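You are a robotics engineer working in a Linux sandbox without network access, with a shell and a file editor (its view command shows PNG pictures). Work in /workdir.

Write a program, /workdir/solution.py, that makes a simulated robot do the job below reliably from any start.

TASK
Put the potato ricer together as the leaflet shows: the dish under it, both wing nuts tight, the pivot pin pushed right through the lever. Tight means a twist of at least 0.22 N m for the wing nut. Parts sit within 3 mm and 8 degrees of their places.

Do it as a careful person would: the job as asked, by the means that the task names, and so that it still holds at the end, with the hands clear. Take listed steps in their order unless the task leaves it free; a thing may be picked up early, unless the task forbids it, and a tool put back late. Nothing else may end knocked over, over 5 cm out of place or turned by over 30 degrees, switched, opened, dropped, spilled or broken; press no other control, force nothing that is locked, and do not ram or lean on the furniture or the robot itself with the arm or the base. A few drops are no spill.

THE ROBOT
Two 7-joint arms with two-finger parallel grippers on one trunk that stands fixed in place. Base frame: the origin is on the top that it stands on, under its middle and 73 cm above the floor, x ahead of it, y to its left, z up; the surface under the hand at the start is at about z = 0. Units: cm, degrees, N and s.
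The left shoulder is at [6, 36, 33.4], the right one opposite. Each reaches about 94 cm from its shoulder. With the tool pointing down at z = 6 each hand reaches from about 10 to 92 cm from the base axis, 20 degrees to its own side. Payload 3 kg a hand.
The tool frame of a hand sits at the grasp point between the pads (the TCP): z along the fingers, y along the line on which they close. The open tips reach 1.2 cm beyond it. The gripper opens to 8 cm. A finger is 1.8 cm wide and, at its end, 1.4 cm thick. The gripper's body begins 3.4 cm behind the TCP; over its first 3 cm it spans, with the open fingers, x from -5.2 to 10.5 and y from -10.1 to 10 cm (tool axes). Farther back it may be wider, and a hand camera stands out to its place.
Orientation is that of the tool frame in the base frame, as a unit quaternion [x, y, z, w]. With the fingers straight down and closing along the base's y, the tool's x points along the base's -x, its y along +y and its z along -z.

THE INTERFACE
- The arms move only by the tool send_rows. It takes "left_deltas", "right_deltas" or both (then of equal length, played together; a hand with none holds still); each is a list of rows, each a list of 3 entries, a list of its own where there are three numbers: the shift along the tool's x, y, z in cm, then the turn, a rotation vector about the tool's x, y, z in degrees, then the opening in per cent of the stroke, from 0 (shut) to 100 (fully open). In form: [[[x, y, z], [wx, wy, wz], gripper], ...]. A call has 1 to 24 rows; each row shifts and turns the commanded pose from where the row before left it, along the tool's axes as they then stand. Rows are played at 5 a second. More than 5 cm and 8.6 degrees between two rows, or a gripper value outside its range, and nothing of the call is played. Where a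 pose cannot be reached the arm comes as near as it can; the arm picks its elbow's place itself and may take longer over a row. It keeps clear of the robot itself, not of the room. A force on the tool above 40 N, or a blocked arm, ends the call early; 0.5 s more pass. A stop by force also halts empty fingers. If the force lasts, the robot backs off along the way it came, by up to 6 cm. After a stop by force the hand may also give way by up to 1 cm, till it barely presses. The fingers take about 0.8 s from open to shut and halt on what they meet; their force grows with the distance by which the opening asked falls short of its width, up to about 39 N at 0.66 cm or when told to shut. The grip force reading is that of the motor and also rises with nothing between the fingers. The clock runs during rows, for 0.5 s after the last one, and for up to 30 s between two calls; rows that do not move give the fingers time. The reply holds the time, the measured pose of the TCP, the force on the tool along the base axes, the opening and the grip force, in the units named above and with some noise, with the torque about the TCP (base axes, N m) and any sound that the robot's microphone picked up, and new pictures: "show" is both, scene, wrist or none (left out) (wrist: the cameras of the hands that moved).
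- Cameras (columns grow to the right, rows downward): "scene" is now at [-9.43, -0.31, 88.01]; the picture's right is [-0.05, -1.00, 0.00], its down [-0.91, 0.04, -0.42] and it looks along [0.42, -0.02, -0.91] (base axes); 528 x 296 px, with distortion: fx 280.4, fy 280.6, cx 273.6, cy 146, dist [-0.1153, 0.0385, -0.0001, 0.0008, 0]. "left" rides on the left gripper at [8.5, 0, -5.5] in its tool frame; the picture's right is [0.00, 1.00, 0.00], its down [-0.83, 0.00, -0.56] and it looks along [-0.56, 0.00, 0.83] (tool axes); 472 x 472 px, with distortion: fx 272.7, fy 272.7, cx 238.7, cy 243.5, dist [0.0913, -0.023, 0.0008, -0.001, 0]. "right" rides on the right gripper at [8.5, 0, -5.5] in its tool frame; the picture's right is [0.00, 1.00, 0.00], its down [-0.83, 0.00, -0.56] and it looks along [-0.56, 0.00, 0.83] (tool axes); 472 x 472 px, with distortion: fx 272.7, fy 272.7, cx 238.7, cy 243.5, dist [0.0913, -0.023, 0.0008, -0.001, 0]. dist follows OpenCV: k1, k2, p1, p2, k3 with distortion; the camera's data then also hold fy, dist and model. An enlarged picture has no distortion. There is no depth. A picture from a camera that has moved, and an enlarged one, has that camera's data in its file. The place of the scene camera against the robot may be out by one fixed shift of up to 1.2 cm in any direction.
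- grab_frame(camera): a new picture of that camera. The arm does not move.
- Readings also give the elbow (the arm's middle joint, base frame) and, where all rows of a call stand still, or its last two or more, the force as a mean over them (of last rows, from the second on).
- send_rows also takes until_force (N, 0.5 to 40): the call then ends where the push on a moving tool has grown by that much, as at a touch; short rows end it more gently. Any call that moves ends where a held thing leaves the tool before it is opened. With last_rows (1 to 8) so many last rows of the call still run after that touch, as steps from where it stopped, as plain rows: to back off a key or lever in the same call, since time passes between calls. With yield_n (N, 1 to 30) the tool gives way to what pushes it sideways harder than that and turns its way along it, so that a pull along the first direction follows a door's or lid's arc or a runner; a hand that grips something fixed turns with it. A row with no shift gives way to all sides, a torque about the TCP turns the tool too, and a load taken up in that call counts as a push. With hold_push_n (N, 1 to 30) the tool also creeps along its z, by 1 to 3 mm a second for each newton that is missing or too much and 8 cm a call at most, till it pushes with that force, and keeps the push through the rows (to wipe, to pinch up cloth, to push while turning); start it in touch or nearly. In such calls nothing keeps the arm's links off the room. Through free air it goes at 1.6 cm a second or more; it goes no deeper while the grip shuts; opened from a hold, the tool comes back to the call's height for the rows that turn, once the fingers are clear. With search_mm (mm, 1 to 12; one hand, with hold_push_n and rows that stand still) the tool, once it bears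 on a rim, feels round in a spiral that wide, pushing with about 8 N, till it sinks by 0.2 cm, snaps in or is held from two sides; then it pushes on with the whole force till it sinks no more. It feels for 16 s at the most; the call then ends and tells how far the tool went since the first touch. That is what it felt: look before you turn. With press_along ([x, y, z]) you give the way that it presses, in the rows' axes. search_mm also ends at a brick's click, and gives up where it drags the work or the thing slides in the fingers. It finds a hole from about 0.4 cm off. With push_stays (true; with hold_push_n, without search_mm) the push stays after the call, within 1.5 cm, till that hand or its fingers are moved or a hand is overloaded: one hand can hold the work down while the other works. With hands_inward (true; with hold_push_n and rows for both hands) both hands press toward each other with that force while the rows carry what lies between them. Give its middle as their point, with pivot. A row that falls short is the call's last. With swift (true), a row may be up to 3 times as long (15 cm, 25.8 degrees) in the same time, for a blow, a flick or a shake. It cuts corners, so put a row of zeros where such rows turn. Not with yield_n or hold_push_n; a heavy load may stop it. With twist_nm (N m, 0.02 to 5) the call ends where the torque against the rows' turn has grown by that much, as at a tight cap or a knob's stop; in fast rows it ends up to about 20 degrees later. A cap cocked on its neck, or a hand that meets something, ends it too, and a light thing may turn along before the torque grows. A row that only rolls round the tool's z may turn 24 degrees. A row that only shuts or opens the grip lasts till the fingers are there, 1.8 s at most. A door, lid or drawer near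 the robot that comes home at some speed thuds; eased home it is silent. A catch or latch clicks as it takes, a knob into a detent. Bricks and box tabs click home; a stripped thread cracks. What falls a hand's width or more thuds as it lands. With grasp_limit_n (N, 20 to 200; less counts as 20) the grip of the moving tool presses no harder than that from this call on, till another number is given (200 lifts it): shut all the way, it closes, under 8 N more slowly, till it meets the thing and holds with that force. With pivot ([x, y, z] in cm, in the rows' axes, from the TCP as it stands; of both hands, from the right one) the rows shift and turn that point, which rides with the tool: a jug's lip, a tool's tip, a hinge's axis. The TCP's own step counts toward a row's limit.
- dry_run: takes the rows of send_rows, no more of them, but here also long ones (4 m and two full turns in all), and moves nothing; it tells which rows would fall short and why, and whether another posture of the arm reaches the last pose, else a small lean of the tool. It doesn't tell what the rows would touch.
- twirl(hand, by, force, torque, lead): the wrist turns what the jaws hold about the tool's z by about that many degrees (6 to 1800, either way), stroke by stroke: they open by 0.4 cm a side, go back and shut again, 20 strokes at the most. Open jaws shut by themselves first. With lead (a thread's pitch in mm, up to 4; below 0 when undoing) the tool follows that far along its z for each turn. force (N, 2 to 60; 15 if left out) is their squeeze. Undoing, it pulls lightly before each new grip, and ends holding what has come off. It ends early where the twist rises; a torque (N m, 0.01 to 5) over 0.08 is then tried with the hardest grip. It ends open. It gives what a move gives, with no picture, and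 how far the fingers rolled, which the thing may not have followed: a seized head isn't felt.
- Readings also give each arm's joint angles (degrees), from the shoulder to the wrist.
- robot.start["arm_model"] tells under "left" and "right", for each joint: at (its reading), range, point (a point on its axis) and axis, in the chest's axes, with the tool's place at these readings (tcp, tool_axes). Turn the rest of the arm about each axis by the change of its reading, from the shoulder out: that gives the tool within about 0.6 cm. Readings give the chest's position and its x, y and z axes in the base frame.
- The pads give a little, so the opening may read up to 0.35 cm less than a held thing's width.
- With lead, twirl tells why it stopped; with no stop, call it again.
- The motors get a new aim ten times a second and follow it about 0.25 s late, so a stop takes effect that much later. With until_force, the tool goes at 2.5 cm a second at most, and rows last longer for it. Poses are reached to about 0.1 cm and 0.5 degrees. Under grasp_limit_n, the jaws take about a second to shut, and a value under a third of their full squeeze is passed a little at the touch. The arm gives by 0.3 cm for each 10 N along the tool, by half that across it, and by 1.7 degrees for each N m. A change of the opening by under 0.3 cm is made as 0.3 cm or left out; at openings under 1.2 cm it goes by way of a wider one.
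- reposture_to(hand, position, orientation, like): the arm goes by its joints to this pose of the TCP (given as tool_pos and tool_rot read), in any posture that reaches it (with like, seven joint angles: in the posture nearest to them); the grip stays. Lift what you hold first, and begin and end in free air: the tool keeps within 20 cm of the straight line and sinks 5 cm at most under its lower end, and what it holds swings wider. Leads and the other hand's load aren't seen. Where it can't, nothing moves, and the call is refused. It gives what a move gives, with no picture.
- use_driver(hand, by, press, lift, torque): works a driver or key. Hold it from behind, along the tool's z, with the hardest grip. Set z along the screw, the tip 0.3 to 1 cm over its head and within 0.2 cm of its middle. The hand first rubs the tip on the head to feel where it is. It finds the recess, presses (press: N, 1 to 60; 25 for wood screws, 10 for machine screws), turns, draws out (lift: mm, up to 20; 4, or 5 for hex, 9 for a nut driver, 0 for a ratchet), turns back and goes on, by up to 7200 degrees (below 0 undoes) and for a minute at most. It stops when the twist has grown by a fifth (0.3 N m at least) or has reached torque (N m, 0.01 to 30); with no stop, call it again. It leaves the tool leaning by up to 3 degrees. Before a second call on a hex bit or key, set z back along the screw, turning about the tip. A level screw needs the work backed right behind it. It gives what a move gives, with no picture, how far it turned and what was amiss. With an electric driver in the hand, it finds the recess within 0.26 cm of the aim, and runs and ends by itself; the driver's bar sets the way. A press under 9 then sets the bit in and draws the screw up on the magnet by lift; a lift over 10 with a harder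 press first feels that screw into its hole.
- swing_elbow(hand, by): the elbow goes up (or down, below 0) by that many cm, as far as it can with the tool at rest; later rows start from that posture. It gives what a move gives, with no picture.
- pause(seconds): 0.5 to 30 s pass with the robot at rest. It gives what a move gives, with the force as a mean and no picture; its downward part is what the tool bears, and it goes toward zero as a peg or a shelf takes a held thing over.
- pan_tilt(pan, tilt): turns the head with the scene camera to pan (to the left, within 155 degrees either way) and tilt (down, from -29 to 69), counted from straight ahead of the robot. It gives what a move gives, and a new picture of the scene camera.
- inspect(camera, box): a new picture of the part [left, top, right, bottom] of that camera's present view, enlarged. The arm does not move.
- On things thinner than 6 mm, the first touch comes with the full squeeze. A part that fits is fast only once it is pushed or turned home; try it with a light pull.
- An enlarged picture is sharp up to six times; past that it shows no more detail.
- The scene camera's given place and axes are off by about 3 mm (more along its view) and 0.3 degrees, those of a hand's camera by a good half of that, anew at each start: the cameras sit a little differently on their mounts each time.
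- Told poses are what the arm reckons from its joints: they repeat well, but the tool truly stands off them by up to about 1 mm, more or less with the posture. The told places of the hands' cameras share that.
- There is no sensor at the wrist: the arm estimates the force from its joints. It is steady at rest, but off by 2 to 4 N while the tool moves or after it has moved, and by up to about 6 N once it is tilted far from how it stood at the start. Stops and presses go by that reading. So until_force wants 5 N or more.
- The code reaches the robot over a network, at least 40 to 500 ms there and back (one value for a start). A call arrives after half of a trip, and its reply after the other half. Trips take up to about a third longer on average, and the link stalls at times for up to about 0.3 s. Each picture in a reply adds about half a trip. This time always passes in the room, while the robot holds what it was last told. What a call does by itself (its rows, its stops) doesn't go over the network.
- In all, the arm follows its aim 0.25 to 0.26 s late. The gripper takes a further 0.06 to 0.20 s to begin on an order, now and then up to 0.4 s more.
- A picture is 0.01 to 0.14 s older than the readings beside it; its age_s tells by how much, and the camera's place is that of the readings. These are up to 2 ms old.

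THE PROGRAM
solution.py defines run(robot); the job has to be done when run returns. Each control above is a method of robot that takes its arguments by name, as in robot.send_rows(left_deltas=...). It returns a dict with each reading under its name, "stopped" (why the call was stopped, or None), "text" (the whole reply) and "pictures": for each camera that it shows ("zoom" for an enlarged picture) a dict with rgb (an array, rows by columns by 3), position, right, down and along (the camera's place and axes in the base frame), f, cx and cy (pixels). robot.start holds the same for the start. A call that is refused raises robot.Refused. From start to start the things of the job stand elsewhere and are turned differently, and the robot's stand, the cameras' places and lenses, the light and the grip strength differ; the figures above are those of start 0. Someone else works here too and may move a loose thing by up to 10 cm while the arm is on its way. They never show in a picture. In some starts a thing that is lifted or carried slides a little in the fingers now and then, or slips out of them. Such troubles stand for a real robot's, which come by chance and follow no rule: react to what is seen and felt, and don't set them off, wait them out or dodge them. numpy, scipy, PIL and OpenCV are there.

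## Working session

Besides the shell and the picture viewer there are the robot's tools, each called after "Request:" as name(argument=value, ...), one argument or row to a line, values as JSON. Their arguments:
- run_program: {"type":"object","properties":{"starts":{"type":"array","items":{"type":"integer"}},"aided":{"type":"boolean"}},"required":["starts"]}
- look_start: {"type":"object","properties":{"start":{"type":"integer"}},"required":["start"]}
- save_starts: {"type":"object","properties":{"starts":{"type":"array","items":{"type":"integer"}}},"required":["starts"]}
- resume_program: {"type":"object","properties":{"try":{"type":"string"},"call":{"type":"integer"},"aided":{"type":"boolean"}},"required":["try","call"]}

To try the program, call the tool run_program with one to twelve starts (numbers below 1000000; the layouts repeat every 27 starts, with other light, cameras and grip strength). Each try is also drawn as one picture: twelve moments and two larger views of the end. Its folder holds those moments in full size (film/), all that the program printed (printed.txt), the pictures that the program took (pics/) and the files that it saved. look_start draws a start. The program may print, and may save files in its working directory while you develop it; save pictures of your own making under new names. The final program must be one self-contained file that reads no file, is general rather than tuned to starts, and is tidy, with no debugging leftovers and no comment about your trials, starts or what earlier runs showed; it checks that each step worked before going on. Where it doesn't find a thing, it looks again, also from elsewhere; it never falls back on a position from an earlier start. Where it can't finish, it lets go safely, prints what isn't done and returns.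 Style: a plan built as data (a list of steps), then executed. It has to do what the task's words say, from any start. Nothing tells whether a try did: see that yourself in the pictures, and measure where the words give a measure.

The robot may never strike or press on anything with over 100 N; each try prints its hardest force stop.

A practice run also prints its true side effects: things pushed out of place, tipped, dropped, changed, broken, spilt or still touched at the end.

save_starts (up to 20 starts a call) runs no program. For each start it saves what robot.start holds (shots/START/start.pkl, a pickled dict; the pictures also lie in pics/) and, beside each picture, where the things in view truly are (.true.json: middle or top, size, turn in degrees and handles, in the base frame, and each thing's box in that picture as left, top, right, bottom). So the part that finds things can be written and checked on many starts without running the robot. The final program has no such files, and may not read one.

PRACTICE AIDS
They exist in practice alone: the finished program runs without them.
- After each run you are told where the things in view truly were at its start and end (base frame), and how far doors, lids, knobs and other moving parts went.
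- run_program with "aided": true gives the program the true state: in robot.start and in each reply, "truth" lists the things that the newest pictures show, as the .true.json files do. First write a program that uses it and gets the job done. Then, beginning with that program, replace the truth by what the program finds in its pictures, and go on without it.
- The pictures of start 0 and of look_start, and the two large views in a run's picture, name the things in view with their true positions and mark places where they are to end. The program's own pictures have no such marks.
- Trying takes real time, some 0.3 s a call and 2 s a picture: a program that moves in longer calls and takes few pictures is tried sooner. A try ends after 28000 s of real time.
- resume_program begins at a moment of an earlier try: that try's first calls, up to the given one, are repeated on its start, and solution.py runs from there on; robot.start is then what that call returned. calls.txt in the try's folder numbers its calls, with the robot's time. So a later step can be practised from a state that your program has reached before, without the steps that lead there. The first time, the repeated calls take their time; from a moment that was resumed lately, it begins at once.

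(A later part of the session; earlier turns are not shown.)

```bash
cd /workdir && cat dev/src/e_view.py dev/src/f_find.py
```

```text
# ---------------------------------------------------------------- pictures

class View:
    """A picture, its camera, and what of the robot stands in its way."""

    def __init__(self, picture, pose=None, balls=np.zeros((0, 4)), hand=()):
        self.rgb = picture["rgb"].astype(np.float32)
        axes = np.array([picture[key] for key in ("right", "down", "along")]).T
        self.pose = frame(picture["position"], axes) if pose is None else pose
        self.focus = np.array([picture["f"], picture.get("fy", picture["f"])])
        self.centre = np.array([picture["cx"], picture["cy"]])
        self.distortion = picture.get("dist")
        self.size = np.array(self.rgb.shape[1::-1])
        self.blank = self.rgb.max(-1) < 0
        self.balls, self.hand = balls, hand
        self.extent, self.maps = None, {}

    @property
    def eye(self):
        return self.pose[:3, 3]

    def scale(self, point):
        """Pixels to the cm at a point."""
        return self.focus[0] / max(1.0, (point - self.eye) @ self.pose[:3, 2])

    def project(self, points):
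        local = (points - self.eye) @ self.pose[:3, :3]
        slopes = local[..., :2] / np.maximum(local[..., 2:], 1e-3)
        if self.distortion is not None:
            square = np.minimum((slopes ** 2).sum(-1, keepdims=True), 2.5)
            slopes = slopes * (1 + self.distortion[0] * square + self.distortion[1] * square ** 2)
        return self.centre + self.focus * slopes

    def read(self, image, pixels):
        """The values of a map of this picture at the nearest pixels."""
        pixels = np.rint(pixels).astype(int).clip(0, self.size - 1)
        return image[pixels[..., 1], pixels[..., 0]]

    def sample(self, pixels):
        pixels = pixels.astype(np.float32)
        return cv2.remap(self.rgb, pixels[..., 0], pixels[..., 1], cv2.INTER_LINEAR, borderMode=cv2.BORDER_REPLICATE)

    def shows(self, points, things=()):
        """Which points lie in the picture, with neither the robot nor one of the things before them."""
        pixels = self.project(points)
        seen = ((pixels >= 3) & (pixels <= self.size - 4)).all(-1) & ~self.read(self.blank, pixels)
        rays = self.eye - points
        for x, y, z, radius in self.balls:
            share = ((((x, y, z) - points) * rays).sum(-1) / (rays ** 2).sum(-1)).clip(0, 1)
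            seen &= length(points + share[:, None] * rays - (x, y, z)) > radius
        seen &= ~touches(self.hand, points, rays, 0)
        for thing in things:
            seen &= ~touches(thing.model.shapes, carry(inverse(thing.pose), points), rays @ thing.pose[:3, :3], -0.02)
        return seen

    def open(self):
        """The pixels through which the table is not hidden by the robot."""
        if "open" not in self.maps:
            pixels = grid(*(np.arange(0, size, 4) + 1.5 for size in self.size[::-1]))[:, ::-1]
            seen = self.shows(self.on_table(pixels)).reshape(len(range(0, self.size[1], 4)), -1)
            self.maps["open"] = seen.repeat(4, 0).repeat(4, 1)[:self.size[1], :self.size[0]]
        return self.maps["open"]

    def on_table(self, pixels):
        rays = np.c_[(pixels - self.centre) / self.focus, np.ones(len(pixels))] @ self.pose[:3, :3].T
        return self.eye + rays * (self.eye[2] / np.maximum(-rays[:, 2:], 1e-3))

    def grain(self, blur):
        """The direction of the edge at each pixel as a complex number of twice its angle, near 0 where there is none."""
        blur = max(0.8, round(2 * blur) / 2)
        if blur not in self.maps:
            width = min(2.5, 0.5 + 0.4 * blur)
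            smooth = cv2.GaussianBlur(self.rgb, (0, 0), width)
            slope = cv2.Sobel(smooth, cv2.CV_32F, 1, 0) + 1j * cv2.Sobel(smooth, cv2.CV_32F, 0, 1)
            steep = np.sqrt((np.abs(slope) ** 2).sum(-1)) + 1e-3
            ridge = (steep - 0.8 * cv2.GaussianBlur(steep, (0, 0), 3.5 * width)).clip(0) ** 2
            floor = (1.2 * np.median(steep[~self.blank][::7]) + 8 / width) ** 2
            grain = (slope ** 2).sum(-1) / steep ** 2 * ridge / (ridge + floor) * ~self.blank
            grain = cv2.GaussianBlur(grain.real, (0, 0), 0.6 * blur) + 1j * cv2.GaussianBlur(grain.imag, (0, 0), 0.6 * blur)
            self.maps[blur] = grain / np.hypot(np.abs(grain), 0.45 * width / blur)
        return self.maps[blur]

    def paint(self, name):
        """Which pixels could be of this colour or pattern."""
        if name not in self.maps:
            red, green, blue = np.moveaxis(np.log(cv2.GaussianBlur(self.rgb, (0, 0), 1) + 10), -1, 0)
            scale = np.clip(self.scale(self.on_table(self.size[None] / 2)[0]), 3, 100)
            coarse = cv2.resize(self.rgb.max(-1).clip(0, 255).astype(np.uint8), None, fx=1 / scale, fy=1 / scale)
            usual = cv2.resize(cv2.medianBlur(coarse, 13), tuple(self.size)) if self.extent else np.percentile(coarse, 65)
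            bright = np.maximum(red, blue) - np.log(usual + 10.0)
            grey = (np.abs(red - green - 0.05) < 0.25) & (np.abs(blue - green + 0.2) < 0.28)
            grain = self.grain(1)
            busy = cv2.blur(np.abs(grain), (int(7 * scale),) * 2)
            local = cv2.blur(np.dstack([np.abs(grain), grain.real, grain.imag]), (int(1.5 * scale),) * 2)
            self.maps.update(red=red - green > 0.5, blue=blue - red > 0.05, black=grey & (bright < -0.55),
                             brass=(blue - green < -0.7) & (red - green < 0.5), grey=grey, print=grey & (busy > 0.12),
                             holes=local[..., 0] - length(local[..., 1:]) > 0.15)
        return self.maps[name]

    def covered(self, things, grow):
        """The pixels taken up by things, and those within grow cm of them."""
        mask = np.zeros(self.blank.shape, np.uint8)
        for thing in things:
            width = 1 + int(2 * grow * self.scale(thing.pose[:3, 3]))
            for shape in thing.model.shapes:
                pixels = self.project(carry(thing.pose @ shape.pose, shape.edges(1e3 * Z, 0.7)[:, :3]))
                hull = cv2.convexHull(pixels.clip(-5e3, 5e3).round().astype(np.int32))
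                cv2.fillConvexPoly(mask, hull, 1)
                cv2.polylines(mask, [hull], True, 1, width)
        return mask > 0


def plan_view(tiles, low, high, scale):
    """Pictures taken from one place, joined into one that looks straight down on the table from there."""
    eye = tiles[0].eye
    columns, rows = np.arange(high[1], low[1], -1 / scale), np.arange(high[0], low[0], -1 / scale)
    view = View(dict(rgb=np.zeros((len(rows), len(columns), 3)), position=eye, right=-Y, down=-X, along=-Z,
                     f=scale * eye[2], cx=(high[1] - eye[1]) * scale, cy=(high[0] - eye[0]) * scale),
                balls=tiles[0].balls, hand=tiles[0].hand)
    weights = np.zeros(view.blank.shape, np.float32)
    for tile in tiles:
        tile_lens, own_lens = (np.array([[each.focus[0], 0, each.centre[0]], [0, each.focus[1], each.centre[1]], Z])
                               for each in (tile, view))
        warp = tile_lens @ tile.pose[:3, :3].T @ view.pose[:3, :3] @ np.linalg.inv(own_lens)
        pixels = grid(*(np.arange(size) for size in tile.blank.shape)).reshape(*tile.blank.shape, 2)
        ramp = np.minimum(pixels, np.array(tile.blank.shape) - 1 - pixels).min(-1).clip(0, 25).astype(np.float32)
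        rgb, weight = (cv2.warpPerspective(image, warp, tuple(view.size), flags=cv2.INTER_LINEAR | cv2.WARP_INVERSE_MAP)
                       for image in (tile.rgb, ramp))
        shared = (weights > 0) & (weight > 0)
        if shared.sum() > 200:
            rgb *= np.median(view.rgb[shared] / weights[shared, None] / (rgb[shared] + 0.5), axis=0)
        view.rgb += weight[..., None] * rgb
        weights += weight
    view.extent = tuple(zip(low, high))
    view.rgb /= np.maximum(weights, 1e-6)[..., None]
    view.blank = cv2.dilate(np.uint8(weights == 0), np.ones((7, 7))) > 0
    return view


# ---------------------------------------------------------------- fitting a part to a picture

class Outline:
    """The edges of a thing that a picture can show."""

    def __init__(self, view, thing, others=(), spacing=5):
        self.view = view
        self.scale = view.scale(carry(thing.pose, thing.model.middle))
        points, directions = thing.model.edges(carry(inverse(thing.pose), view.eye), max(0.1, spacing / self.scale))
        seen = view.shows(carry(thing.pose, points), [each for each in others if each is not thing])
        self.points, self.directions = points[seen], directions[seen]
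        self.share = seen.sum() / max(1, len(seen))

    def project(self, pose):
        """Pixels, unit normals and weights of the edge points; edges that run along the view count little."""
        pixels = self.view.project(carry(pose, self.points))
        along = (self.view.project(carry(pose, self.points + 0.01 * self.directions)) - pixels) / 0.01
        return pixels, unit(along)[:, ::-1] * (1, -1), np.minimum(1, length(along) / self.scale)

    def agreement(self, pose, blur=1.0, shifts=np.zeros((1, 3))):
        """How well the picture's edges follow the outline, from 0 to 1, for each shift of the pose."""
        _, normals, weights = self.project(pose)
        pixels = self.view.project(carry(pose, self.points) + shifts[:, None])
        found = self.view.read(self.view.grain(blur), pixels)
        return (found @ (weights * (normals[:, 0] - 1j * normals[:, 1]) ** 2)).real / max(weights.sum(), 1e-6)

    def search(self, pose, reach):
        """The best pose within a reach along the part's x, y and z and in degrees about its z."""
        arc = np.radians(length(self.points[:, :2]).max())
        reach = np.multiply(reach, (1, 1, 1, arc))
        while True:
            step = max(reach.max() / 7, 1.2 / self.scale)
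            *offsets, arcs = [step * np.arange(-count, count + 1) for count in np.round(reach / step)]
            shifts = grid(*offsets) @ pose[:3, :3].T
            turned = [pose @ turn(Z, yaw) for yaw in arcs / arc]
            scores = np.array([self.agreement(each, 0.7 * step * self.scale, shifts) for each in turned])
            which, where = np.unravel_index(scores.argmax(), scores.shape)
            pose = frame(shifts[where]) @ turned[which]
            if step < max(0.08, 2.5 / self.scale):
                return pose
            reach = np.minimum(reach, 1.5 * step)

    def crossings(self, pose, stride):
        """Where the picture has edges across each edge point, in cm, and how clear they are."""
        pixels, normals, weights = self.project(pose)
        across = np.arange(-9, 10)[:, None] * stride * self.scale * normals[:, None]
        profile = sum(self.view.sample(pixels[:, None] + across + side * normals[:, None, ::-1] * (1, -1))
                      for side in (-2, -1, 0, 1, 2)) / 5
        slope = length(profile[:, 2:] - profile[:, :-2])
        before, here, after = slope[:, :-2], slope[:, 1:-1], slope[:, 2:]
        places = np.arange(-7, 8) + ((after - before) / np.maximum(4 * here - 2 * before - 2 * after, 1e-6)).clip(-0.5, 0.5)
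        floor = 3 * np.percentile(slope, 25) + 2
        clear = here ** 2 / (here ** 2 + floor ** 2) * np.sqrt(here / (here.max(1, keepdims=True) + 1e-6))
        rates = np.array([((self.view.project(carry(pose @ twist(0.01 * step), self.points)) - pixels) * normals).sum(1)
                          for step in np.eye(6)]).T / 0.01 / self.scale
        return places * stride, clear * ((here >= before) & (here > after)), weights, rates

    def refine(self, pose, expected, doubt):
        """The pose that fits best, given the standard deviations of the expected one."""
        stride = max(0.018, 0.7 / self.scale)
        prior = np.diag(1 / np.square(doubt))
        for widths in ((5, 4, 3, 3), (3, 2.5, 2, 2, 1.6, 1.6)):
            places, clear, weights, rates = self.crossings(pose, stride)
            offset, step = untwist(inverse(expected) @ pose), np.zeros(6)
            for width in widths:
                votes = clear * np.exp(-0.5 * ((places - (rates @ step)[:, None]) / (width * stride)) ** 2)
                total = votes.sum(1) + 1e-9
                trust = weights * total / (total + 0.15) * 15 / len(weights) / (1.5 * stride) ** 2
                information = rates.T @ (trust[:, None] * rates)
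                step = np.linalg.solve(information + prior,
                                       rates.T @ (trust * (votes * places).sum(1) / total) - prior @ offset)
            pose = pose @ twist(step)
        return pose


# ---------------------------------------------------------------- finding parts

Match = namedtuple("Match", "score pose")
NO_MATCH = Match(0.0, None)
ON_TABLE = np.array([1, 1, 0.15, 0.3, 0.3, 6])
CLUTTER_HEIGHT = 7.0


def best(matches):
    return max(matches, key=lambda match: match.score, default=NO_MATCH)


def fit(view, thing, others, reach, doubt, certain=False):
    """The thing's pose in a picture, and how well the picture bears it out, from 0 to 1. Unless it is certain to be
    there, its colours count too, and how much of it shows."""
    model, trial = thing.model, thing.at(thing.pose)
    others = [each for each in others if each is not thing]
    for settle in (lambda: outline.search(trial.pose, reach), lambda: outline.refine(trial.pose, thing.pose, doubt)):
        outline = Outline(view, trial, others)
        if len(outline.points) < 8:
            return Match(0.0, thing.pose)
        trial.pose = settle()
    agreement = outline.agreement(trial.pose, 0.8 + 0.03 * outline.scale)[0]
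    if certain:
        return Match(agreement * min(1, len(outline.points) / 40), trial.pose)
    points = trial.cloud()
    seen = view.shows(points, others + [trial])
    colours = [view.read(view.paint(paint), view.project(points[seen & (model.paints == paint)]))
               for paint in {shape.paint for shape in model.shapes[:2]}]
    colour = min([each.mean() for each in colours if len(each)], default=0.5)
    return Match(agreement * min(1, 0.2 + 1.5 * colour) * min(1, 0.3 + outline.share), trial.pose)


def fit_resting(view, thing, others, distance, angle):
    """The same for a part that rests on the table, within a distance and a turn of where it is thought to be."""
    rest, model = min(thing.attitudes(), key=lambda each: length(each[0][2, :3] - thing.pose[2, :3]))
    lying = Thing(thing.name, level(thing.pose @ inverse(rest)), model)
    score, pose = fit(view, lying, [each for each in others if each is not thing],
                      (distance, distance, 0, angle * bool(model.symmetry)), ON_TABLE)
    return Match(score, level(pose) @ rest)


def fit_held(view, thing, others, tool, yaws, rolls, distance):
    """The same for a part in the fingers. It may have slid along the pads, rolled between them by about one of some
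    angles, and turned about its own axis by about one of some others."""
    jaws, matches = tool @ turn(X, 90), []
    for yaw, roll in itertools.product(yaws, rolls):
        inside = inverse(jaws) @ thing.pose @ turn(Z, yaw)
        start = Thing(thing.name, jaws @ turn(Z, roll), thing.model.moved(inside))
        doubt = np.array([0.6 * distance, 0.6 * distance, 0.12, 1.2, 2, 5])
        score, pose = fit(view, start, others, (distance, distance, 0.2, 6), doubt, certain=True)
        matches.append(Match(score, pose @ inside))
    return best(matches)


def scan(view, model, known, count):
    """The poses on the table where a plan view looks most like the top of a part."""
    scale = view.scale(np.zeros(3))
    step = max(model.radius / 14, 2 / scale)
    points, directions = model.edges(1e3 * Z, 2.5 * step)
    top = ~touches(model.shapes, points + 0.1 * Z, 0 * points + 99 * Z, 0.02) & (np.abs(directions[:, 2]) < 0.9)
    points, directions = points[top], directions[top]
    patch = model.cloud[model.paints == model.paints[0]]
    patch = patch[::1 + len(patch) // 16]
    bare = view.open() & ~view.covered(known, 0.2)
    grain, painted = view.grain(0.7 * step * scale) * bare, view.paint(model.paints[0]) & bare
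    detail = np.abs(view.grain(1)) * bare
    spots = grid(*(np.arange(low, high, step) for low, high in view.extent), [0])
    pixels, size = view.project(spots + model.middle[2] * Z), (int(2 * model.radius * scale),) * 2
    busy, coloured = (view.read(cv2.boxFilter(np.float32(each), -1, size, normalize=False), pixels) / scale
                      for each in (detail, painted))
    sweep = 360 / model.symmetry if model.symmetry else 1
    yaws = spaced(0, sweep, np.degrees(1.7 * step / model.radius))
    spots = spots[(busy > 0.3 * len(points) * step) & (coloured > model.radius * scale / 2)]
    scores = np.zeros((len(spots), len(yaws)))
    batches = np.array_split(np.arange(len(spots)), 1 + len(spots) // 2000)
    for (index, yaw), batch in itertools.product(enumerate(yaws), batches):
        edge, ahead, inside, outside = (each @ rotation(Z, yaw).T for each in (
            points, points + 0.01 * directions, patch, model.surroundings[::2]))
        likely = batch[view.read(painted, view.project(inside + spots[batch, None])).mean(1) > 0.25]
        here = spots[likely, None]
        pixels = view.project(edge + here)
        along = unit(view.project(ahead + here) - pixels)
        match = (view.read(grain, pixels) * (along[..., 1] + 1j * along[..., 0]) ** 2).real.mean(1)
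        around = 1 - view.read(detail, view.project(outside + here)).mean(1)
        scores[likely, index] = match / (0.4 + 0.6 * view.read(bare, pixels).mean(1)) * around ** (6 / model.radius)
    poses = []
    while len(poses) < count and scores.size and scores.max() > 0:
        where, which = np.unravel_index(scores.argmax(), scores.shape)
        poses.append(flat(*spots[where, :2], yaws[which]))
        turned = np.abs((yaws - yaws[which] + sweep / 2) % sweep - sweep / 2)
        scores[np.ix_(length(spots - spots[where]) < model.radius, (turned < 60) | (model.symmetry != 1))] = 0
    return poses, step


def specks(view, known, count):
    """The spots where a plan view shows something small and grey by itself, with sharp edges in all directions."""
    def spread(image, size):
        return cv2.GaussianBlur(np.float32(image), (0, 0), size * scale)

    scale = view.scale(np.zeros(3))
    grey = np.log(cv2.GaussianBlur(view.rgb, (0, 0), 0.8).sum(-1) + 30)
    slope = cv2.Sobel(grey, cv2.CV_32F, 1, 0) + 1j * cv2.Sobel(grey, cv2.CV_32F, 0, 1)
    slope *= view.open() & ~view.covered(known, 0.6)
    grain = slope ** 2 / (np.abs(slope) + 1e-6)
    near, wide = (spread(np.abs(slope), size) - np.hypot(spread(grain.real, size), spread(grain.imag, size))
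                  for size in (0.7, 2.5))
    strength = near / (wide + 0.05) * np.minimum(1, 5 * spread(view.paint("grey"), 0.7))
    peaks = np.argwhere((strength == cv2.dilate(strength, np.ones((int(4 * scale),) * 2))) & (strength > 0.1))
    spots = view.on_table(peaks[np.argsort(-strength[tuple(peaks.T)])[:count], ::-1])
    return spots + (view.eye - spots) / view.eye[2]


def turned_starts(thing, spot, ways):
    """A part at a spot on the table in all the ways in which it can lie, roughly."""
    return [thing.at(flat(*spot[:2], yaw) @ rest) for rest, model in ways
            for yaw in range(0, 360 // (model.symmetry or 360), 36)]


def isolation(view, thing, known):
    """How bare the table is round a thing, from 0 to 1."""
    band = view.covered([thing], 2) & ~view.covered([thing, *known], 0.7) & view.open()
    return 1 - np.abs(view.grain(1)[band]).sum() / (1 + band.sum())


def overlaps(thing, others):
    own = thing.cloud()[:, :2]
    taken = [FIXTURES.cloud[FIXTURES.cloud[:, 2] < 4, :2]] + [each.cloud()[:, :2] for each in others]
    return any((cKDTree(first).query(second, distance_upper_bound=0.5)[0] < 0.5).mean() > 0.3
               for points in taken for first, second in ((own, points), (points, own)))


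def rate(view, starts, known, distance, angle):
    """How well a plan view bears out a part that lies by itself on the table, near one of some poses."""
    score, pose = best(fit_resting(view, thing, known, distance, angle) for thing in starts)
    found = starts[0].at(pose)
    return Match(score * isolation(view, found, known) ** min(3, 12 / found.model.radius), pose)


def candidates(view, thing, known, ways):
    """Where a plan view may show a part, resting in one of some ways, apart from the known things."""
    found = []
    if thing.name == "nut":
        found += [rate(view, turned_starts(thing, spot, ways), known, 1.4, 20) for spot in specks(view, known, 4)]
    else:
        for rest, model in ways:
            poses, step = scan(view, model, known, 4)
            found += [rate(view, [thing.at(pose @ rest)], known, 1.5 * step, np.degrees(2 * step / model.radius))
                      for pose in poses]
    return [match for match in found if not overlaps(thing.at(match.pose), known)]


def confirm(views, thing, known):
    """How well all the views that show its place bear out a part; those from near by count most."""
    weights = [view.shows(thing.cloud(), known).mean() ** 2 * 40 / view.eye[2] for view in views]
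    votes, pose = 0.0, None
    for index in np.argsort(weights)[::-1]:
        view, weight = views[index], weights[index]
        if weight > 0.05:
            distance = 1.5 if pose is None or view.eye[2] > 60 else 0.5
            start = thing if pose is None else thing.at(pose)
            match = rate(view, [start], known, distance, 30 / thing.model.radius)
            votes, pose = votes + weight * match.score, match.pose if pose is None else pose
    return Match(votes / (sum(weights) + 0.15), thing.pose if pose is None else pose)


def identify(views, thing, known, ways, likelihood):
    """The place that the views bear out best for a part, given how likely each place is beforehand."""
    def weighed(match):
        return Match(match.score * likelihood(match.pose), match.pose)

    found = sorted((weighed(match) for view in views for match in candidates(view, thing, known, ways)),
                   key=lambda match: -match.score)
    chosen = []
    for match in found:
        gaps = [apart(match.pose, each.nearest(each.pose, match.pose)) for each in chosen]
        if match.score > 0.4 * found[0].score and not any(np.less(gap, (1.5, 15)).all() for gap in gaps):
            chosen.append(thing.at(match.pose))
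    rated = [weighed(confirm(views, each, known)) for each in chosen[:6]]
    print("identify", thing.name, " ".join("%.2f@%.0f,%.0f/%.0f" % (m.score, *m.pose[:2, 3], tilt_of(m.pose)) for m in sorted(rated, key=lambda m: -m.score)[:3]))  # DEBUG
    return best(rated)


def chart(views, things):
    """Points that stand for whatever else is on the table, and the spots where nothing can be put down.
    What stands as far back as the leaflet is taken to be as tall."""
    xs, ys = np.arange(-10.0, 76), np.arange(-90.0, 91)
    cells = grid(xs, ys, [0])
    plain, busy, beside = np.zeros((3, len(cells)), bool)
    for view in views:
        marked = (np.abs(view.grain(1)) > 0.6) | ~view.paint("grey") | view.paint("black")
        seen, pixels = view.shows(cells), view.project(cells)
        known = view.covered(things, 1.8)
        marked = view.read(cv2.blur(np.float32(marked & ~known & view.open()), (19, 19)) > 0.12, pixels)
        known = view.read(known, pixels)
        plain |= seen & ~marked & ~known
        busy |= seen & marked & ~known
        beside |= seen & view.read(view.covered([each for each in things if each.name != "leaflet"], 1.8), pixels)
    busy = cv2.morphologyEx(np.uint8(busy & ~plain).reshape(len(xs), -1), cv2.MORPH_OPEN, np.ones((3, 3))).ravel() > 0
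    leaflet = next(each for each in things if each.name == "leaflet")
    tops = (1.75 * carry(inverse(leaflet.pose), cells)[:, 1]).clip(CLUTTER_HEIGHT, leaflet.model.high[2] + 1)
    clutter = [cells[busy] + share * np.outer(tops[busy], Z) for share in (1, 0.75, 0.5, 0.25)]
    return np.vstack(clutter), cells[busy | ~(plain | beside)]
```

```bash
cd /workdir && cat dev/src/g_robot.py dev/src/h_eyes.py
```

```text
# ---------------------------------------------------------------- the robot

class Body:
    """The link to the robot, with its latest readings."""

    def __init__(self, robot, room):
        self.robot, self.room = robot, room
        self.readings = {}
        self.note(robot.start)
        self.lenses = dict(robot.start["pictures"])

    def note(self, reply):
        self.readings.update(reply)
        self.room.joints = {side: np.array(self.readings[side + "_joint angles"]) for side in SIDES}

    def call(self, control, **arguments):
        try:
            reply = getattr(self.robot, control)(**arguments)
        except self.robot.Refused as refusal:
            raise Refusal(f"{control} was refused: {refusal}") from refusal
        self.note(reply)
        return reply

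    def zoom(self, camera, pixels):
        """An enlarged picture of the part of a camera's view that holds these pixels."""
        size = np.array(self.lenses[camera]["rgb"].shape[1::-1])
        low, high = pixels.min(0).clip(0, size), pixels.max(0).clip(0, size)
        span = size * np.clip(((high - low) / size).max(), 1 / 6, 1)
        corner = np.clip((low + high - span) / 2, 0, size - span)
        box = np.r_[corner, corner + span].round().astype(int).tolist()
        return self.call("inspect", camera=camera, box=box)["pictures"]["zoom"]


class Arm:
    """One arm with its gripper and camera."""

    def __init__(self, body, side):
        self.body, self.room, self.side = body, body.room, side
        self.opening = FULL_OPENING
        self.mount = MOUNT
        self.held = self.hold = self.grasp = self.task = None
        self.way_out = 0.0
        self.regrip = False

    def reading(self, name):
        return self.body.readings[f"{self.side}_{name}"]

    @property
    def pose(self):
        return frame(self.reading("tool_pos"), Rotation.from_quat(self.reading("tool_rot")).as_matrix())

    @property
    def joints(self):
        return self.room.joints[self.side]

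    @property
    def width(self):
        return self.reading("gripper_width")

    def row(self, step=np.zeros(6)):
        return [step[:3].tolist(), step[3:].tolist(), 100 * min(1.0, self.opening / FULL_OPENING)]

    def rows(self, start, end, stride):
        size, angle = apart(start, end)
        count = max(1, int(np.ceil(max(size / stride, angle / 8))))
        poses = [between(start, end, index / count) for index in range(count + 1)]
        return [self.row(untwist(inverse(first) @ second)) for first, second in zip(poses, poses[1:])]

    def send(self, rows, **options):
        """Play rows; tells whether they were stopped."""
        for first in range(0, len(rows), 24):
            if self.call("send_rows", **{self.side + "_deltas": rows[first:first + 24]}, **options):
                return True
        return False

    def call(self, control, **arguments):
        """Use a control that moves the arm, minding what it holds; tells whether the move was stopped."""
        stopped, thing = self.body.call(control, **arguments)["stopped"], self.held
        if thing:
            thing.pose = self.pose @ self.hold
            if self.width < max(0.15, 0.3 * self.grasp.width) or "left the tool" in (stopped or ""):
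                self.held, self.task, thing.lost = None, None, True
                raise Slip(f"the {thing.name} slipped out of the {self.side} hand")
        return bool(stopped)

    def attempt(self, *goals, stride=4.0, **options):
        """Go through goals in straight lines; tells whether the tool got there unhindered."""
        poses = [self.pose, *goals]
        stopped = self.send([row for leg in zip(poses, poses[1:]) for row in self.rows(*leg, stride)], **options)
        size, angle = apart(self.pose, goals[-1])
        return not stopped and size < 0.8 and angle < 3

    def move(self, *goals, **options):
        if not self.attempt(*goals, **options):
            raise Trouble(f"the {self.side} hand was held up")

    def grip(self, opening, **options):
        self.opening = opening
        self.send([self.row()], **options)

    def roll(self, angle, stride, lead=0.0, **options):
        """Turn about the tool's z, advancing by lead for each full turn; tells whether that was stopped."""
        count = max(1, int(np.ceil(abs(angle) / stride)))
        return self.send([self.row(np.array([0, 0, lead / 360, 0, 0, 1]) * angle / count)] * count, **options)

    def swing(self, joints):
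        """Go to a posture through free air."""
        self.withdraw()
        if np.abs(joints - self.joints).max() < 1:
            return
        load = carry(self.hold, self.held.model.cloud[::8]) if self.held else np.zeros((0, 3))
        space = Space(self.room, self.side, [self.held], other_rests=False)
        for posture in space.route(self.joints, joints, load):
            self.reposture(posture)

    def reposture(self, joints, halvings=3):
        """Go straight to a posture; in two halves if the robot refuses the whole."""
        pose = tool_pose(self.side, joints)
        try:
            stopped = self.call("reposture_to", hand=self.side, position=pose[:3, 3].tolist(), like=joints.tolist(),
                                orientation=Rotation.from_matrix(pose[:3, :3]).as_quat().tolist())
        except Refusal:
            if not halvings:
                raise
            for posture in ((self.joints + joints) / 2, joints):
                self.reposture(posture, halvings - 1)
        else:
            if stopped or apart(self.pose, pose)[0] > 1.5:
                raise Trouble(f"the {self.side} arm was held up")

    def enter(self, way, opening):
        """Go along a way from above, all but its last pose."""
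        self.task = way.poses[-1]
        self.swing(way.posture)
        self.way_out, self.opening = way.poses[0][2, 3], opening
        self.move(*way.poses[:-1])

    def withdraw(self):
        """Go straight up to where the hand came down from."""
        rise, self.way_out = self.way_out - self.pose[2, 3], 0.0
        if rise > 0.5:
            self.attempt(shift(z=min(rise, 1.5)) @ self.pose, shift(z=rise) @ self.pose, stride=3)

    def rest(self):
        if np.abs(self.joints - REST).max() > 8:
            self.swing(REST)

    def view(self):
        """The whole view of the hand's camera, without a new picture."""
        pose = self.pose @ self.mount
        hand = [block(*box, pose=self.pose) for box in np.add(finger_boxes(self.width) + HAND_BOXES[:1], (-0.1, 0.1))]
        return View(self.body.lenses[self.side], pose, self.room.screens(pose[:3, 3]), hand + FIXTURES.shapes)

    def look(self, points, border=0.0):
        """A picture by the hand's camera, enlarged to these points and a border round them."""
        wide = self.view()
        around = np.vstack([points + border * way for way in (X, -X, Y, -Y)])
        return View(self.body.zoom(self.side, wide.project(around)), wide.pose, wide.balls, wide.hand)

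    def calibrate(self):
        """Find how the camera sits on the hand, from where it shows the pads."""
        self.grip(3.0)
        pads = Model([block((-0.9, 0.9), sorted((side * (self.width / 2 + inner), side * (self.width / 2 + outer))),
                            (-0.6, 0.92), "black")
                      for side in (-1, 1) for inner, outer in ((0.02, 0.95), (0.95, 1.42))])
        thing = Thing("pads", self.pose, pads)
        view = self.look(thing.cloud(), 0.7)
        view.hand = ()
        score, pose = fit(view, thing, [], (0.7, 0.7, 0.7, 0), np.array([1, 1, 1, 1e-3, 1e-3, 1e-3]))
        self.mount = inverse(pose) @ self.pose @ self.mount
        print("mount", self.side, (self.mount - MOUNT)[:3, 3], round(score, 2))  # DEBUG


# ---------------------------------------------------------------- looking

KIT = ["dish", "bridge", "cradle", "lever", "pin", "sieve", "barrel", "plunger", "spacer", "spacer", "nut", "nut"]
TABLE = ((-8, -85), (90, 85))
LOOKOUTS = [(16, 58), (42, 48), (14, 0), (42, 0), (42, -48), (16, -58)]
LOOKOUT_HEIGHT = 42.0
HEAD_TILT = 64
LEAST_FROM_AFAR = {"leaflet": 0.25, "pin": 0.12, "nut": 0.14}
CLEAR_MATCH = 0.5
FAIR_MATCH = 0.3
POOR_MATCH = 0.2
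ON_STAND = np.array([0.4, 0.4, 0.1, 0.2, 0.2, 1.5])
PERCHED = np.array([0.6, 0.6, 0.6, 6, 6, 6])

# How far a part may turn about its own axis as the fingers shut on it.
TURN_IN_GRIP = {"cradle": 8, "nut": 16}

# How far a part that sits in its place may seem to be shifted along its axes and turned about them.
SNUG = (0.4, 0.4, 0.4, 4.5, 4.5, 4)
PLAY = {"bridge": (0.4, 0.4, 0.4, 13, 4, 4), "nut": (0.4, 0.4, 0.4, 5, 5, 8), "lever": (0.3, 1.3, 0.1, 1, 4, 2)}


class Eyes:
    """Keeps the places of the things up to date."""

    def __init__(self, body, arms):
        self.body, self.room, self.arms = body, body.room, arms
        self.mistaken = []

    def mosaic(self, camera, wide, low, high):
        """A plan view of a rectangle of the table, put together from enlarged pictures."""
        pixels = wide.project(grid(*zip(low, high), [0]))
        first, last = pixels.min(0).clip(0, wide.size), pixels.max(0).clip(0, wide.size)
        span = wide.size * wide.focus[0] / (480 + 4.2 * wide.eye[2])
        counts = np.ceil((last - first) / span / 0.95).clip(1).astype(int)
        corners = grid(*(np.linspace(*each) for each in zip(first, last - span, counts)))
        tiles = [View(self.body.zoom(camera, np.array([corner, corner + span])), wide.pose, wide.balls, wide.hand)
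                 for corner in corners]
        return plan_view(tiles, low, high, 9)

    def overview(self):
        """The table as the head's camera sees it."""
        for arm in self.arms.values():
            arm.rest()
        picture = self.body.lenses["scene"] = self.body.call("pan_tilt", pan=0, tilt=HEAD_TILT)["pictures"]["scene"]
        wide = View(picture, balls=self.room.screens(np.array(picture["position"])), hand=FIXTURES.shapes)
        return self.mosaic("scene", wide, *TABLE)

    def lookout(self, x, y):
        """The table round a spot as a hand's camera sees it from high up: a list of one view, or of none."""
        target, options = np.array([x, y, 0]), []
        middle = target + (np.clip(32 - x, -14, 16), 0, LOOKOUT_HEIGHT)
        for side in (side for side in SIDES if not self.arms[side].held):
            space = Space(self.room, side)
            for eye, yaw in itertools.product(middle + grid((-5, 5), (-10, 0, 10), [0]), range(0, 360, 30)):
                along = unit(target - eye)
                right = unit(np.cross(along, rotation(Z, yaw) @ X))
                camera = frame(eye, np.array([right, np.cross(along, right), along]).T)
                options.append(space.follow([camera @ inverse(MOUNT)], FULL_OPENING))
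        way = cheapest(options)
        if way is None:
            return []
        arm = self.arms[way.side]
        self.arms[other(arm.side)].rest()
        arm.swing(way.posture)
        if arm.opening < FULL_OPENING:
            arm.grip(FULL_OPENING)
        return [self.mosaic(arm.side, arm.view(), (x - 25, y - 30), (x + 25, y + 30))]

    def recognise(self, views, thing, known, ways, spread):
        """Where the views show a part that is more likely within some spread of its present pose; or None."""
        def likelihood(pose):
            errors = sum(thing.name == name and length(pose[:2, 3] - spot) < 2 for name, spot in self.mistaken)
            return 0.6 ** errors / (1 + max(0, length((pose - thing.pose)[:2, 3]) / spread - 1) ** 2)

        score, pose = identify(views, thing, known, ways, likelihood)
        return pose if score > LEAST_FROM_AFAR.get(thing.name, 0.17) else None

    def add(self, views, name, near, spread):
        thing = Thing(name, near)
        thing.pose = self.recognise(views, thing, self.room.present(), thing.attitudes()[:1], spread)
        if thing.pose is not None:
            self.room.things.append(thing)
        return thing.pose is not None

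    def survey(self):
        """Find the leaflet, the kit and the free places on the table."""
        self.room.things = []
        views = [self.overview()]
        if not (self.add(views, "stand", shift(30), 100) and self.add(views, "leaflet", self.room.stand.pose, 50)):
            raise Trouble("the stand or the leaflet was not found")
        stand, missing = self.room.stand, KIT
        spots = sorted(LOOKOUTS, key=lambda spot: length(spot - stand.pose[:2, 3]))
        for group in (spots[:4], spots[4:]):
            views += [view for spot in sorted(group, key=LOOKOUTS.index) for view in self.lookout(*spot)]
            stand.pose = confirm(views, stand, self.room.present(stand)).pose
            missing = [name for name in missing if not self.add(views, name, stand.pose, 50)]
            if not missing:
                self.room.clutter, self.room.unusable = chart(views, self.room.things)
                return
        raise Trouble("not found: " + ", ".join(missing))

    def seek(self, thing):
        """Find a part that is not where it was thought to be; others near it may have moved as well."""
        near, views = thing.pose[:2, 3], []
        whole, parts = (self.room.assembly(), self.room.fitted()) if thing.name == "stand" else (thing, [])
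        spots = [near] + sorted(LOOKOUTS, key=lambda spot: length(spot - near))
        for group in (spots[:1], spots[1:2], spots[2:4], spots[4:]):
            views += [view for spot in group for view in self.lookout(*spot)]
            for each in self.room.loose():
                if each is not thing and not each.lost and not self.is_held(each) and views:
                    self.review(views, each)
            pose = self.recognise(views, whole, self.room.present(thing, *parts), whole.attitudes(), 30)
            if pose is not None:
                self.room.put(thing, pose)
                return
        raise Trouble(f"the {thing.name} was not found")

    def doubt(self, thing):
        """Take a part for lost, and its last place for less likely."""
        self.mistaken.append((thing.name, thing.pose[:2, 3]))
        thing.lost = True

    def is_held(self, thing):
        return any(arm.held is thing for arm in self.arms.values())

    def review(self, views, thing):
        """Follow a part that has been pushed, if its place is in plain view and empty."""
        known = self.room.present(thing)
        if max(view.shows(thing.cloud(), known).mean() for view in views) > 0.9 and confirm(views, thing, known).score < 0.1:
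            pose = self.recognise(views, thing, known, thing.attitudes(), 10)
            if pose is not None:
                self.room.put(thing, pose)

    def locate(self, arm, thing):
        """Find a part exactly, from close above where it was thought to be; tells whether it is there."""
        view, others = arm.look(thing.cloud(), 2.5), self.room.present(thing)
        if thing.cloud()[:, 2].min() > 1:
            match = fit(view, thing, others, (0.7, 0.7, 0.7, 0), PERCHED)
        else:
            match = fit_resting(view, thing, others, 1.5, 10)
            if match.score < CLEAR_MATCH:
                middle = carry(thing.pose, thing.model.middle)
                starts = turned_starts(thing, middle, thing.attitudes()) if thing.name in ("nut", "pin") else [
                    thing.at(frame(middle) @ turn(Z, yaw) @ frame(-middle) @ thing.pose) for yaw in (-25, 25)]
                match = best([match] + [fit_resting(view, each, others, 1.5, 19) for each in starts])
        if match.score < FAIR_MATCH:
            print("not located", thing.name, round(match.score, 2))  # DEBUG
            self.doubt(thing)
            return False
        self.room.put(thing, match.pose)
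        note("located", thing, match.score)  # DEBUG
        return True

    def gauge_hold(self, arm):
        """Measure how the held part sits in the fingers; tells whether that is much as it was thought.
        The lever is left out: the camera has it edge on."""
        thing, before = arm.held, arm.hold
        if thing.name == "lever":
            return True
        view, others = arm.look(thing.cloud(), 1.2), self.room.present(thing)
        twirl = TURN_IN_GRIP.get(thing.name, 0)
        match = fit_held(view, thing, others, arm.pose, range(-twirl, twirl + 1, 4), [0], 0.7)
        if match.score < FAIR_MATCH:
            slid = fit_held(view, thing, others, arm.pose, [0], range(-48, 49, 12), 1.4)
            match = slid if slid.score > 1.2 * match.score + 0.08 else match
        print("hold", thing.name, untwist(inverse(arm.pose) @ match.pose @ inverse(before)), round(match.score, 2))  # DEBUG
        if match.score > 0.1:
            thing.pose, arm.hold = match.pose, inverse(arm.pose) @ match.pose
        note("held", thing, match.score)  # DEBUG
        return np.less(apart(inverse(before), inverse(arm.hold)), (0.5, 4)).all()

    def gauge_stand(self, arm, guide, seat):
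        """Correct the place of the stand, and of all that is on it, by a guide that has its seat on it.
        If the guide does not show well, make sure at least that the whole has not been moved."""
        stand = self.room.stand
        thing = Thing(guide, stand.pose @ seat)
        others = [each for each in self.room.present(stand) if each.name != guide]
        match = fit(arm.look(thing.cloud(), 1.5), thing, others, (0.7, 0.7, 0, 2 * bool(thing.model.symmetry)), ON_STAND)
        print("guide", guide, untwist(inverse(thing.pose) @ match.pose), round(match.score, 2))  # DEBUG
        if match.score < FAIR_MATCH:
            thing, others = self.room.assembly(), self.room.present(stand, *self.room.fitted())
            view = arm.look(thing.cloud(), 1.5)
            match = best(fit(view, thing, others, size * np.array([1, 1, 0, 4]), ON_STAND * (size, size, 1, 1, 1, size), True)
                         for size in (0.5, 2.5))
            print("whole", untwist(inverse(thing.pose) @ match.pose), round(match.score, 2))  # DEBUG
            if match.score < FAIR_MATCH:
                self.seek(stand)
                raise Trouble("the stand was not seen where it was thought to be")
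            if np.less(apart(thing.pose, match.pose), (0.35, 2)).all():
                return
        self.room.put(stand, level(match.pose) @ inverse(level(thing.pose)) @ stand.pose)
        note("stand", stand, match.score)  # DEBUG

    def gauge_nut(self, arm, nut):
        """Measure where a wing nut sits on its stud, and how it is turned."""
        view, doubt = arm.look(nut.cloud(), 1.2), np.array([0.3, 0.3, 0.5, 0.5, 0.5, 20])
        starts = [nut.at(nut.pose @ turn(Z, yaw)) for yaw in range(0, 180, 30)]
        match = best(fit(view, each, [], (0.5, 0.5, 0.9, 16), doubt) for each in starts)
        print("nut", untwist(inverse(nut.pose) @ match.pose), match.pose[2, 3].round(2), round(match.score, 2))  # DEBUG
        if match.score < FAIR_MATCH:
            self.seek(self.room.stand)
            raise Trouble("the wing nut was not seen on its stud")
        nut.pose = shift(z=match.pose[2, 3]) @ level(match.pose)
        note("nut", nut, match.score)  # DEBUG

    def gauge_lever(self, arm, lever):
        """Measure where the lever lies along its slots."""
        view, doubt = arm.look(lever.cloud(), 1), np.array([0.2, 0.6, 0.02, 0.1, 0.1, 0.5])
        match = fit(view, lever, self.room.present(), (0.2, 1.5, 0, 0), doubt, certain=True)
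        print("lever", untwist(inverse(lever.pose) @ match.pose), round(match.score, 2))  # DEBUG
        if match.score > FAIR_MATCH:
            lever.pose = lever.pose @ shift(y=(inverse(lever.pose) @ match.pose)[1, 3])
        note("lever", lever, match.score)  # DEBUG

    def find_on_stand(self, arm, thing, play, rise):
        """Where a part is that has either slid to its seat, where it has some play, or stopped up to rise above it."""
        view, others = arm.look(np.vstack([thing.cloud(), thing.cloud() + rise * Z]), 1), self.room.present(thing)
        reach, doubt = (*0.8 * play[:3], 0), 0.5 * play
        starts = [thing.at(thing.pose @ turn(X, tilt)) for tilt in spaced(-play[3], play[3], 10)]
        seated = best(fit(view, each, others, reach, doubt) for each in starts)
        print("seat", thing.name, untwist(inverse(thing.pose) @ seated.pose), round(seated.score, 2))  # DEBUG
        if seated.score > CLEAR_MATCH:
            return seated
        starts = [thing.at(shift(z=height) @ thing.pose) for height in spaced(0, rise + 1, 1.5)]
        perched = best(fit(view, each, others, (1, 1, 0.8, 0), PERCHED) for each in starts)
        print("perched", thing.name, untwist(inverse(thing.pose) @ perched.pose), round(perched.score, 2))  # DEBUG
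        return perched if perched.score > 1.3 * seated.score + 0.1 else seated

    def check_seat(self, arm, thing, rise=0.0, least=POOR_MATCH):
        """Make sure that a part that was let go sits in its place, with a second look from higher up if in doubt."""
        play, match = np.array(PLAY.get(thing.name, SNUG)), NO_MATCH
        for lift in (0, 5):
            if lift:
                arm.move(shift(z=lift) @ arm.pose)
            match = best([self.find_on_stand(arm, thing, play, rise), match])
            if match.score > least and np.less(np.abs(untwist(inverse(thing.pose) @ match.pose)), play + 0.2)[:5].all():
                note("seated", thing, match.score)  # DEBUG
                return
        thing.pose, thing.lost = thing.pose if match.score < least else match.pose, match.score < least
        raise Trouble(f"the {thing.name} does not sit in its place")
```

```bash
cd /workdir && cat dev/src/i_hands.py
```

```text
# ---------------------------------------------------------------- carrying

Grasp = namedtuple("Grasp", "cost pose width opening")
Goal = namedtuple("Goal", "poses hover")
Carry = namedtuple("Carry", "cost grasp way")
TOUCH = 7.0
TIP_GAP = 0.1
PITCHES = (0, -15, 15, -30, 30, -45, 45, -60, 60)
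NOWHERE = np.zeros((0, 3))


def off_table(pose, opening):
    """A tool pose, raised as far as the fingertips need."""
    return shift(z=max(0, TIP_GAP - tip_height(pose, opening))) @ pose


@functools.lru_cache(None)
def grasps(name):
    """The ways to hold a part, the handiest first."""
    model, found = MODELS[name], []
    for cost, yaw, point, lean, width, opening in GRIPS[name]:
        flips = (0,) if model.symmetry != 1 and not any(point[:2]) else (0, 180)
        for flip, pitch in itertools.product(flips, PITCHES):
            pose = turn(Z, yaw) @ frame(point) @ turn(X, lean) @ DOWN @ turn(Z, flip) @ turn(Y, pitch)
            pose = off_table(pose, opening) if abs(lean) < 45 else pose
            if box_gap(HAND_BOXES, carry(inverse(pose), model.cloud)).min() > 0.25:
                found.append(Grasp(cost + 2 * (pitch / 15) ** 2, pose, width, opening))
    return sorted(found, key=lambda grasp: grasp.cost)


def stances(thing, grasp):
    """The tool poses in which a part can be gripped from above as it lies, each with the part's pose in the hand."""
    found = []
    flips = [np.eye(4)] + [flip for name, flip in FLIPS.items() if name == thing.name]
    for pose in (each for flip in flips for each in thing.alike(thing.pose @ flip)):
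        exact = pose @ grasp.pose
        if exact[2, 2] < -0.4 and abs(exact[2, 1]) < 0.42:
            end = off_table(exact, grasp.opening)
            passing = (shift(z=rise) @ end for rise in (0, 1, 2, 3))
            if end[2, 3] < exact[2, 3] + 0.8 and (tilt_of(pose) < 20 or all(
                    box_gap(finger_boxes(grasp.opening), carry(inverse(each), thing.cloud())).min() > 0.1
                    for each in passing)):
                found.append((end, inverse(end) @ pose))
    return found


def reach_penalty(points, near=36.0, far=68.0):
    """By how much points on the table lie out of easy reach, for each arm."""
    radii = np.array([length((points - SHOULDER * MIRROR[side])[..., :2]) for side in SIDES])
    return np.clip(near - radii, 0, None) + np.clip(radii - far, 0, None)


class Hands:
    """Picks parts up and puts them down."""

    def __init__(self, room, arms, eyes):
        self.room, self.arms, self.eyes = room, arms, eyes

    def holder(self):
        return next((arm for arm in self.arms.values() if arm.held), None)

    def plan(self, thing, goal, skip=()):
        """The arm, grasp and way down that serve best to take a part and bring it to its goal, if any; or None."""
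        spaces = {side: Space(self.room, side, [thing, *skip]) for side in SIDES}
        plan = Carry(np.inf, None, None)
        for grasp, side in itertools.product(grasps(thing.name), SIDES):
            if grasp.cost + 2 >= plan.cost:
                break
            ends = [end for end, _ in stances(thing, grasp)]
            hover = 5.5 + max([0] + [thing.cloud()[:, 2].max() - end[2, 3] for end in ends])
            there = spaces[side].from_above(ends, hover, grasp.opening)
            if there and grasp.cost + there.cost < plan.cost:
                back = there._replace(cost=0) if goal is None else spaces[side].from_above(
                    [pose @ grasp.pose for pose in goal.poses], goal.hover, grasp.opening)
                if back and grasp.cost + there.cost + back.cost < plan.cost:
                    plan = Carry(grasp.cost + there.cost + back.cost, grasp, there)
        print("plan", thing.name, plan.way and plan.way.side, round(plan.cost, 1), plan.grasp and plan.grasp.cost)  # DEBUG
        return plan if plan.way else None

    def start_on(self, way, opening):
        """Bring a hand to hover over the end of a way, with the other one out of its way: the arm."""
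        self.arms[other(way.side)].rest()
        self.arms[way.side].enter(way, opening)
        return self.arms[way.side]

    def reach(self, paths, opening, skip):
        """Bring a hand to the start of the best of some paths, each a cost and tool poses: the arm and those poses."""
        spaces = [Space(self.room, side, skip) for side in SIDES]
        ways = [(cost, space.follow(poses, opening)) for space in spaces for cost, poses in paths]
        way = cheapest(way._replace(cost=way.cost + cost) for cost, way in ways if way)
        if way is None:
            raise NoRoom(f"no hand reaches the {skip[0].name}")
        arm = self.start_on(way._replace(poses=way.poses[:2]), opening)
        arm.task = way.poses[-1]
        return arm, way.poses

    def aim(self, thing, goal):
        """Bring a hand right over a part: the arm, its grasp and its stance; None if there is no way."""
        for _ in range(6):
            if thing.lost:
                self.eyes.seek(thing)
            plan = self.plan(thing, goal)
            if plan is None:
                return None
            grasp, (*_, above, planned) = plan.grasp, plan.way.poses
            arm = self.start_on(plan.way, grasp.opening)
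            for end, hold in stances(thing, grasp) if self.eyes.locate(arm, thing) else []:
                poses = [shift(z=above[2, 3] - planned[2, 3]) @ end, end]
                if np.less(apart(planned, end), (2.5, 9)).all() and Space(self.room, arm.side, [thing]).follow(
                        poses, grasp.opening):
                    arm.move(poses[0])
                    return arm, grasp, (end, hold)
        raise Trouble(f"found no way to take the {thing.name}")

    def straddle(self, arm, thing, end):
        arm.task = end
        if not arm.attempt(end, stride=0.5, until_force=10) and arm.pose[2, 3] > end[2, 3] + 0.25:
            raise Trouble(f"the fingers met something on the way to the {thing.name}")

    def close_on(self, arm, thing, grasp, end):
        self.straddle(arm, thing, end)
        arm.grasp = grasp
        arm.grip(0)
        print("grip", thing.name, arm.width, arm.reading("finger_force"))  # DEBUG
        if abs(arm.width - grasp.width) > min(0.6, 0.6 * grasp.width):
            arm.grip(grasp.opening)
            raise Trouble(f"the fingers did not close properly on the {thing.name}")

    def take(self, thing, goal):
        """Pick a part up so that it can be brought to its goal: the arm that holds it, or None if none can."""
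        aimed = self.aim(thing, goal)
        if aimed is None:
            return None
        arm, grasp, (end, hold) = aimed
        self.close_on(arm, thing, grasp, end)
        arm.held, arm.hold, arm.regrip = thing, hold, False
        arm.withdraw()
        self.eyes.gauge_hold(arm)
        return arm

    def bring(self, arm, goal):
        """Bring the held part to hover over its goal; tells whether there is a way."""
        for _ in range(3):
            ends = [off_table(pose @ inverse(arm.hold), arm.grasp.opening) for pose in goal.poses]
            way = Space(self.room, arm.side, [arm.held]).from_above(ends, goal.hover, arm.grasp.opening)
            if way is None:
                return False
            self.start_on(way, 0)
            if self.eyes.gauge_hold(arm):
                return True
        raise Trouble(f"the {arm.held.name} does not stay still in the fingers")

    def insert(self, arm, end, way, feel):
        """Push the held part gently along a way till the tool is at its end, feeling round for the hole where it is
        stopped, if asked to; tells how far it stayed short."""
        def short():
            return (end - arm.pose)[:3, 3] @ way

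        for _ in range(8):
            before = short()
            arm.attempt(frame(-way * before) @ end, frame(way * 0.25) @ end, stride=0.3, until_force=TOUCH)
            print("lower", arm.held.name, round(short(), 2), (arm.pose - end)[:3, 3], arm.reading("wrist_force"), mark())  # DEBUG
            if short() > 0.3 and feel:
                arm.send([arm.row()] * 2, hold_push_n=TOUCH, search_mm=3, press_along=(way @ arm.pose[:3, :3]).tolist())
                print("felt", arm.held.name, round(short(), 2), (arm.pose - end)[:3, 3], arm.reading("wrist_force"), mark())  # DEBUG
                end = frame(way * short()) @ arm.pose
            if short() < 0.3 or short() > before - 0.3 or feel:
                break
        return short()

    def lower(self, arm, seat, entry, feel=False):
        """Lower the held part to its seat, gently from the height of entry over it on; tells how far it stayed short."""
        end = off_table(arm.held.nearest(seat, arm.held.pose) @ inverse(arm.hold), arm.grasp.opening)
        arm.move(shift(z=entry + 0.5) @ end, stride=1)
        return self.insert(arm, end, -Z, feel)

    def let_go(self, arm, thing, pose):
        arm.held = None
        self.room.put(thing, thing.nearest(pose, thing.pose))
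        arm.grip(arm.grasp.opening)
        arm.move(shift(z=4) @ arm.pose if abs(arm.pose[2, 1]) < 0.5 else arm.pose @ shift(z=-4), stride=1)

    def free_places(self, thing, keep_clear):
        """Upright poses on the table where a part is out of the way and in easy reach, the best first."""
        taken = np.vstack([self.room.unusable, keep_clear, FIXTURES.cloud]
                          + [each.cloud() for each in self.room.present(thing)])
        tree = cKDTree(taken[:, :2])
        spots = grid(np.arange(8.0, 62, 2), np.arange(-70.0, 71, 2), [0])
        spots = spots[(self.room.wall_gap(spots) > 8 + thing.model.radius) & (tree.query(spots[:, :2])[0] > 3)]
        turns = range(0, 360 // thing.model.symmetry, 45) if thing.model.symmetry else [0]
        poses = [flat(x, y, yaw_of(thing.pose) + yaw) for x, y, _ in spots for yaw in turns]
        gaps = np.array([tree.query(carry(pose, thing.model.cloud[::5])[:, :2])[0].min() for pose in poses])
        places = np.array(poses)[:, :3, 3]
        reach = reach_penalty(places)
        costs = ((reach + reach_penalty(thing.pose[None, :3, 3]) / 2).min(0) + reach.max(0).clip(0, 20) / 4
                 + 2 * np.clip(6 - gaps, 0, None) + length(places - thing.pose[:3, 3]) / 30
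                 + np.clip(22 - length(places - self.room.stand.pose[:3, 3]), 0, None) / 2
                 + np.clip(18 + thing.model.radius - places[:, 0], 0, None))
        chosen = []
        for index in np.argsort(costs):
            if gaps[index] > 2.5 and all(max(np.divide(apart(poses[index], each), (6, 60))) > 1 for each in chosen):
                chosen.append(poses[index])
                if len(chosen) == 8:
                    break
        return chosen

    def uncover(self, thing, keep_clear):
        """Move the neighbours that keep the hands from a part."""
        if thing.lost:
            self.eyes.seek(thing)
        near = sorted((each for each in self.room.loose() if each is not thing and not each.lost),
                      key=lambda each: length(each.pose[:3, 3] - thing.pose[:3, 3]))[:4]
        sets = (group for count in range(3) for group in itertools.combinations(near, count))
        for group in sets:
            if self.plan(thing, None, group) and all(self.plan(each, None) for each in group):
                for each in group:
                    self.put_aside(each, np.vstack([keep_clear, carry(level(thing.pose), circle(10, 0, 2)[:, :3])]))
                return
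        if self.room.caution < 1:
            self.eyes.doubt(thing)
        raise NoRoom(f"no hand can get at the {thing.name}")

    def put_aside(self, thing, keep_clear=NOWHERE):
        """Stand a part on a free spot of the table."""
        if not self.holder():
            self.uncover(thing, keep_clear)
        for place in self.free_places(thing, keep_clear):
            goal = Goal(thing.alike(place), 4.0)
            arm = self.holder() or self.take(thing, goal)
            if arm and self.bring(arm, goal):
                if self.lower(arm, place, 1.5) < 1.5:
                    self.let_go(arm, thing, place)
                    print("aside", thing.name, place[:2, 3])  # DEBUG
                    return
                arm.withdraw()
        raise NoRoom(f"found no place to put the {thing.name} down")

    def fetch(self, thing, goal):
        """Bring a part to hover over its goal, by way of the table if it takes another grasp: the arm that holds it."""
        for _ in range(3):
            arm = self.holder() or self.take(thing, goal)
            if arm and self.bring(arm, goal):
                return arm
            self.put_aside(thing)
        raise NoRoom(f"found no way to bring the {thing.name} to its place")
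```

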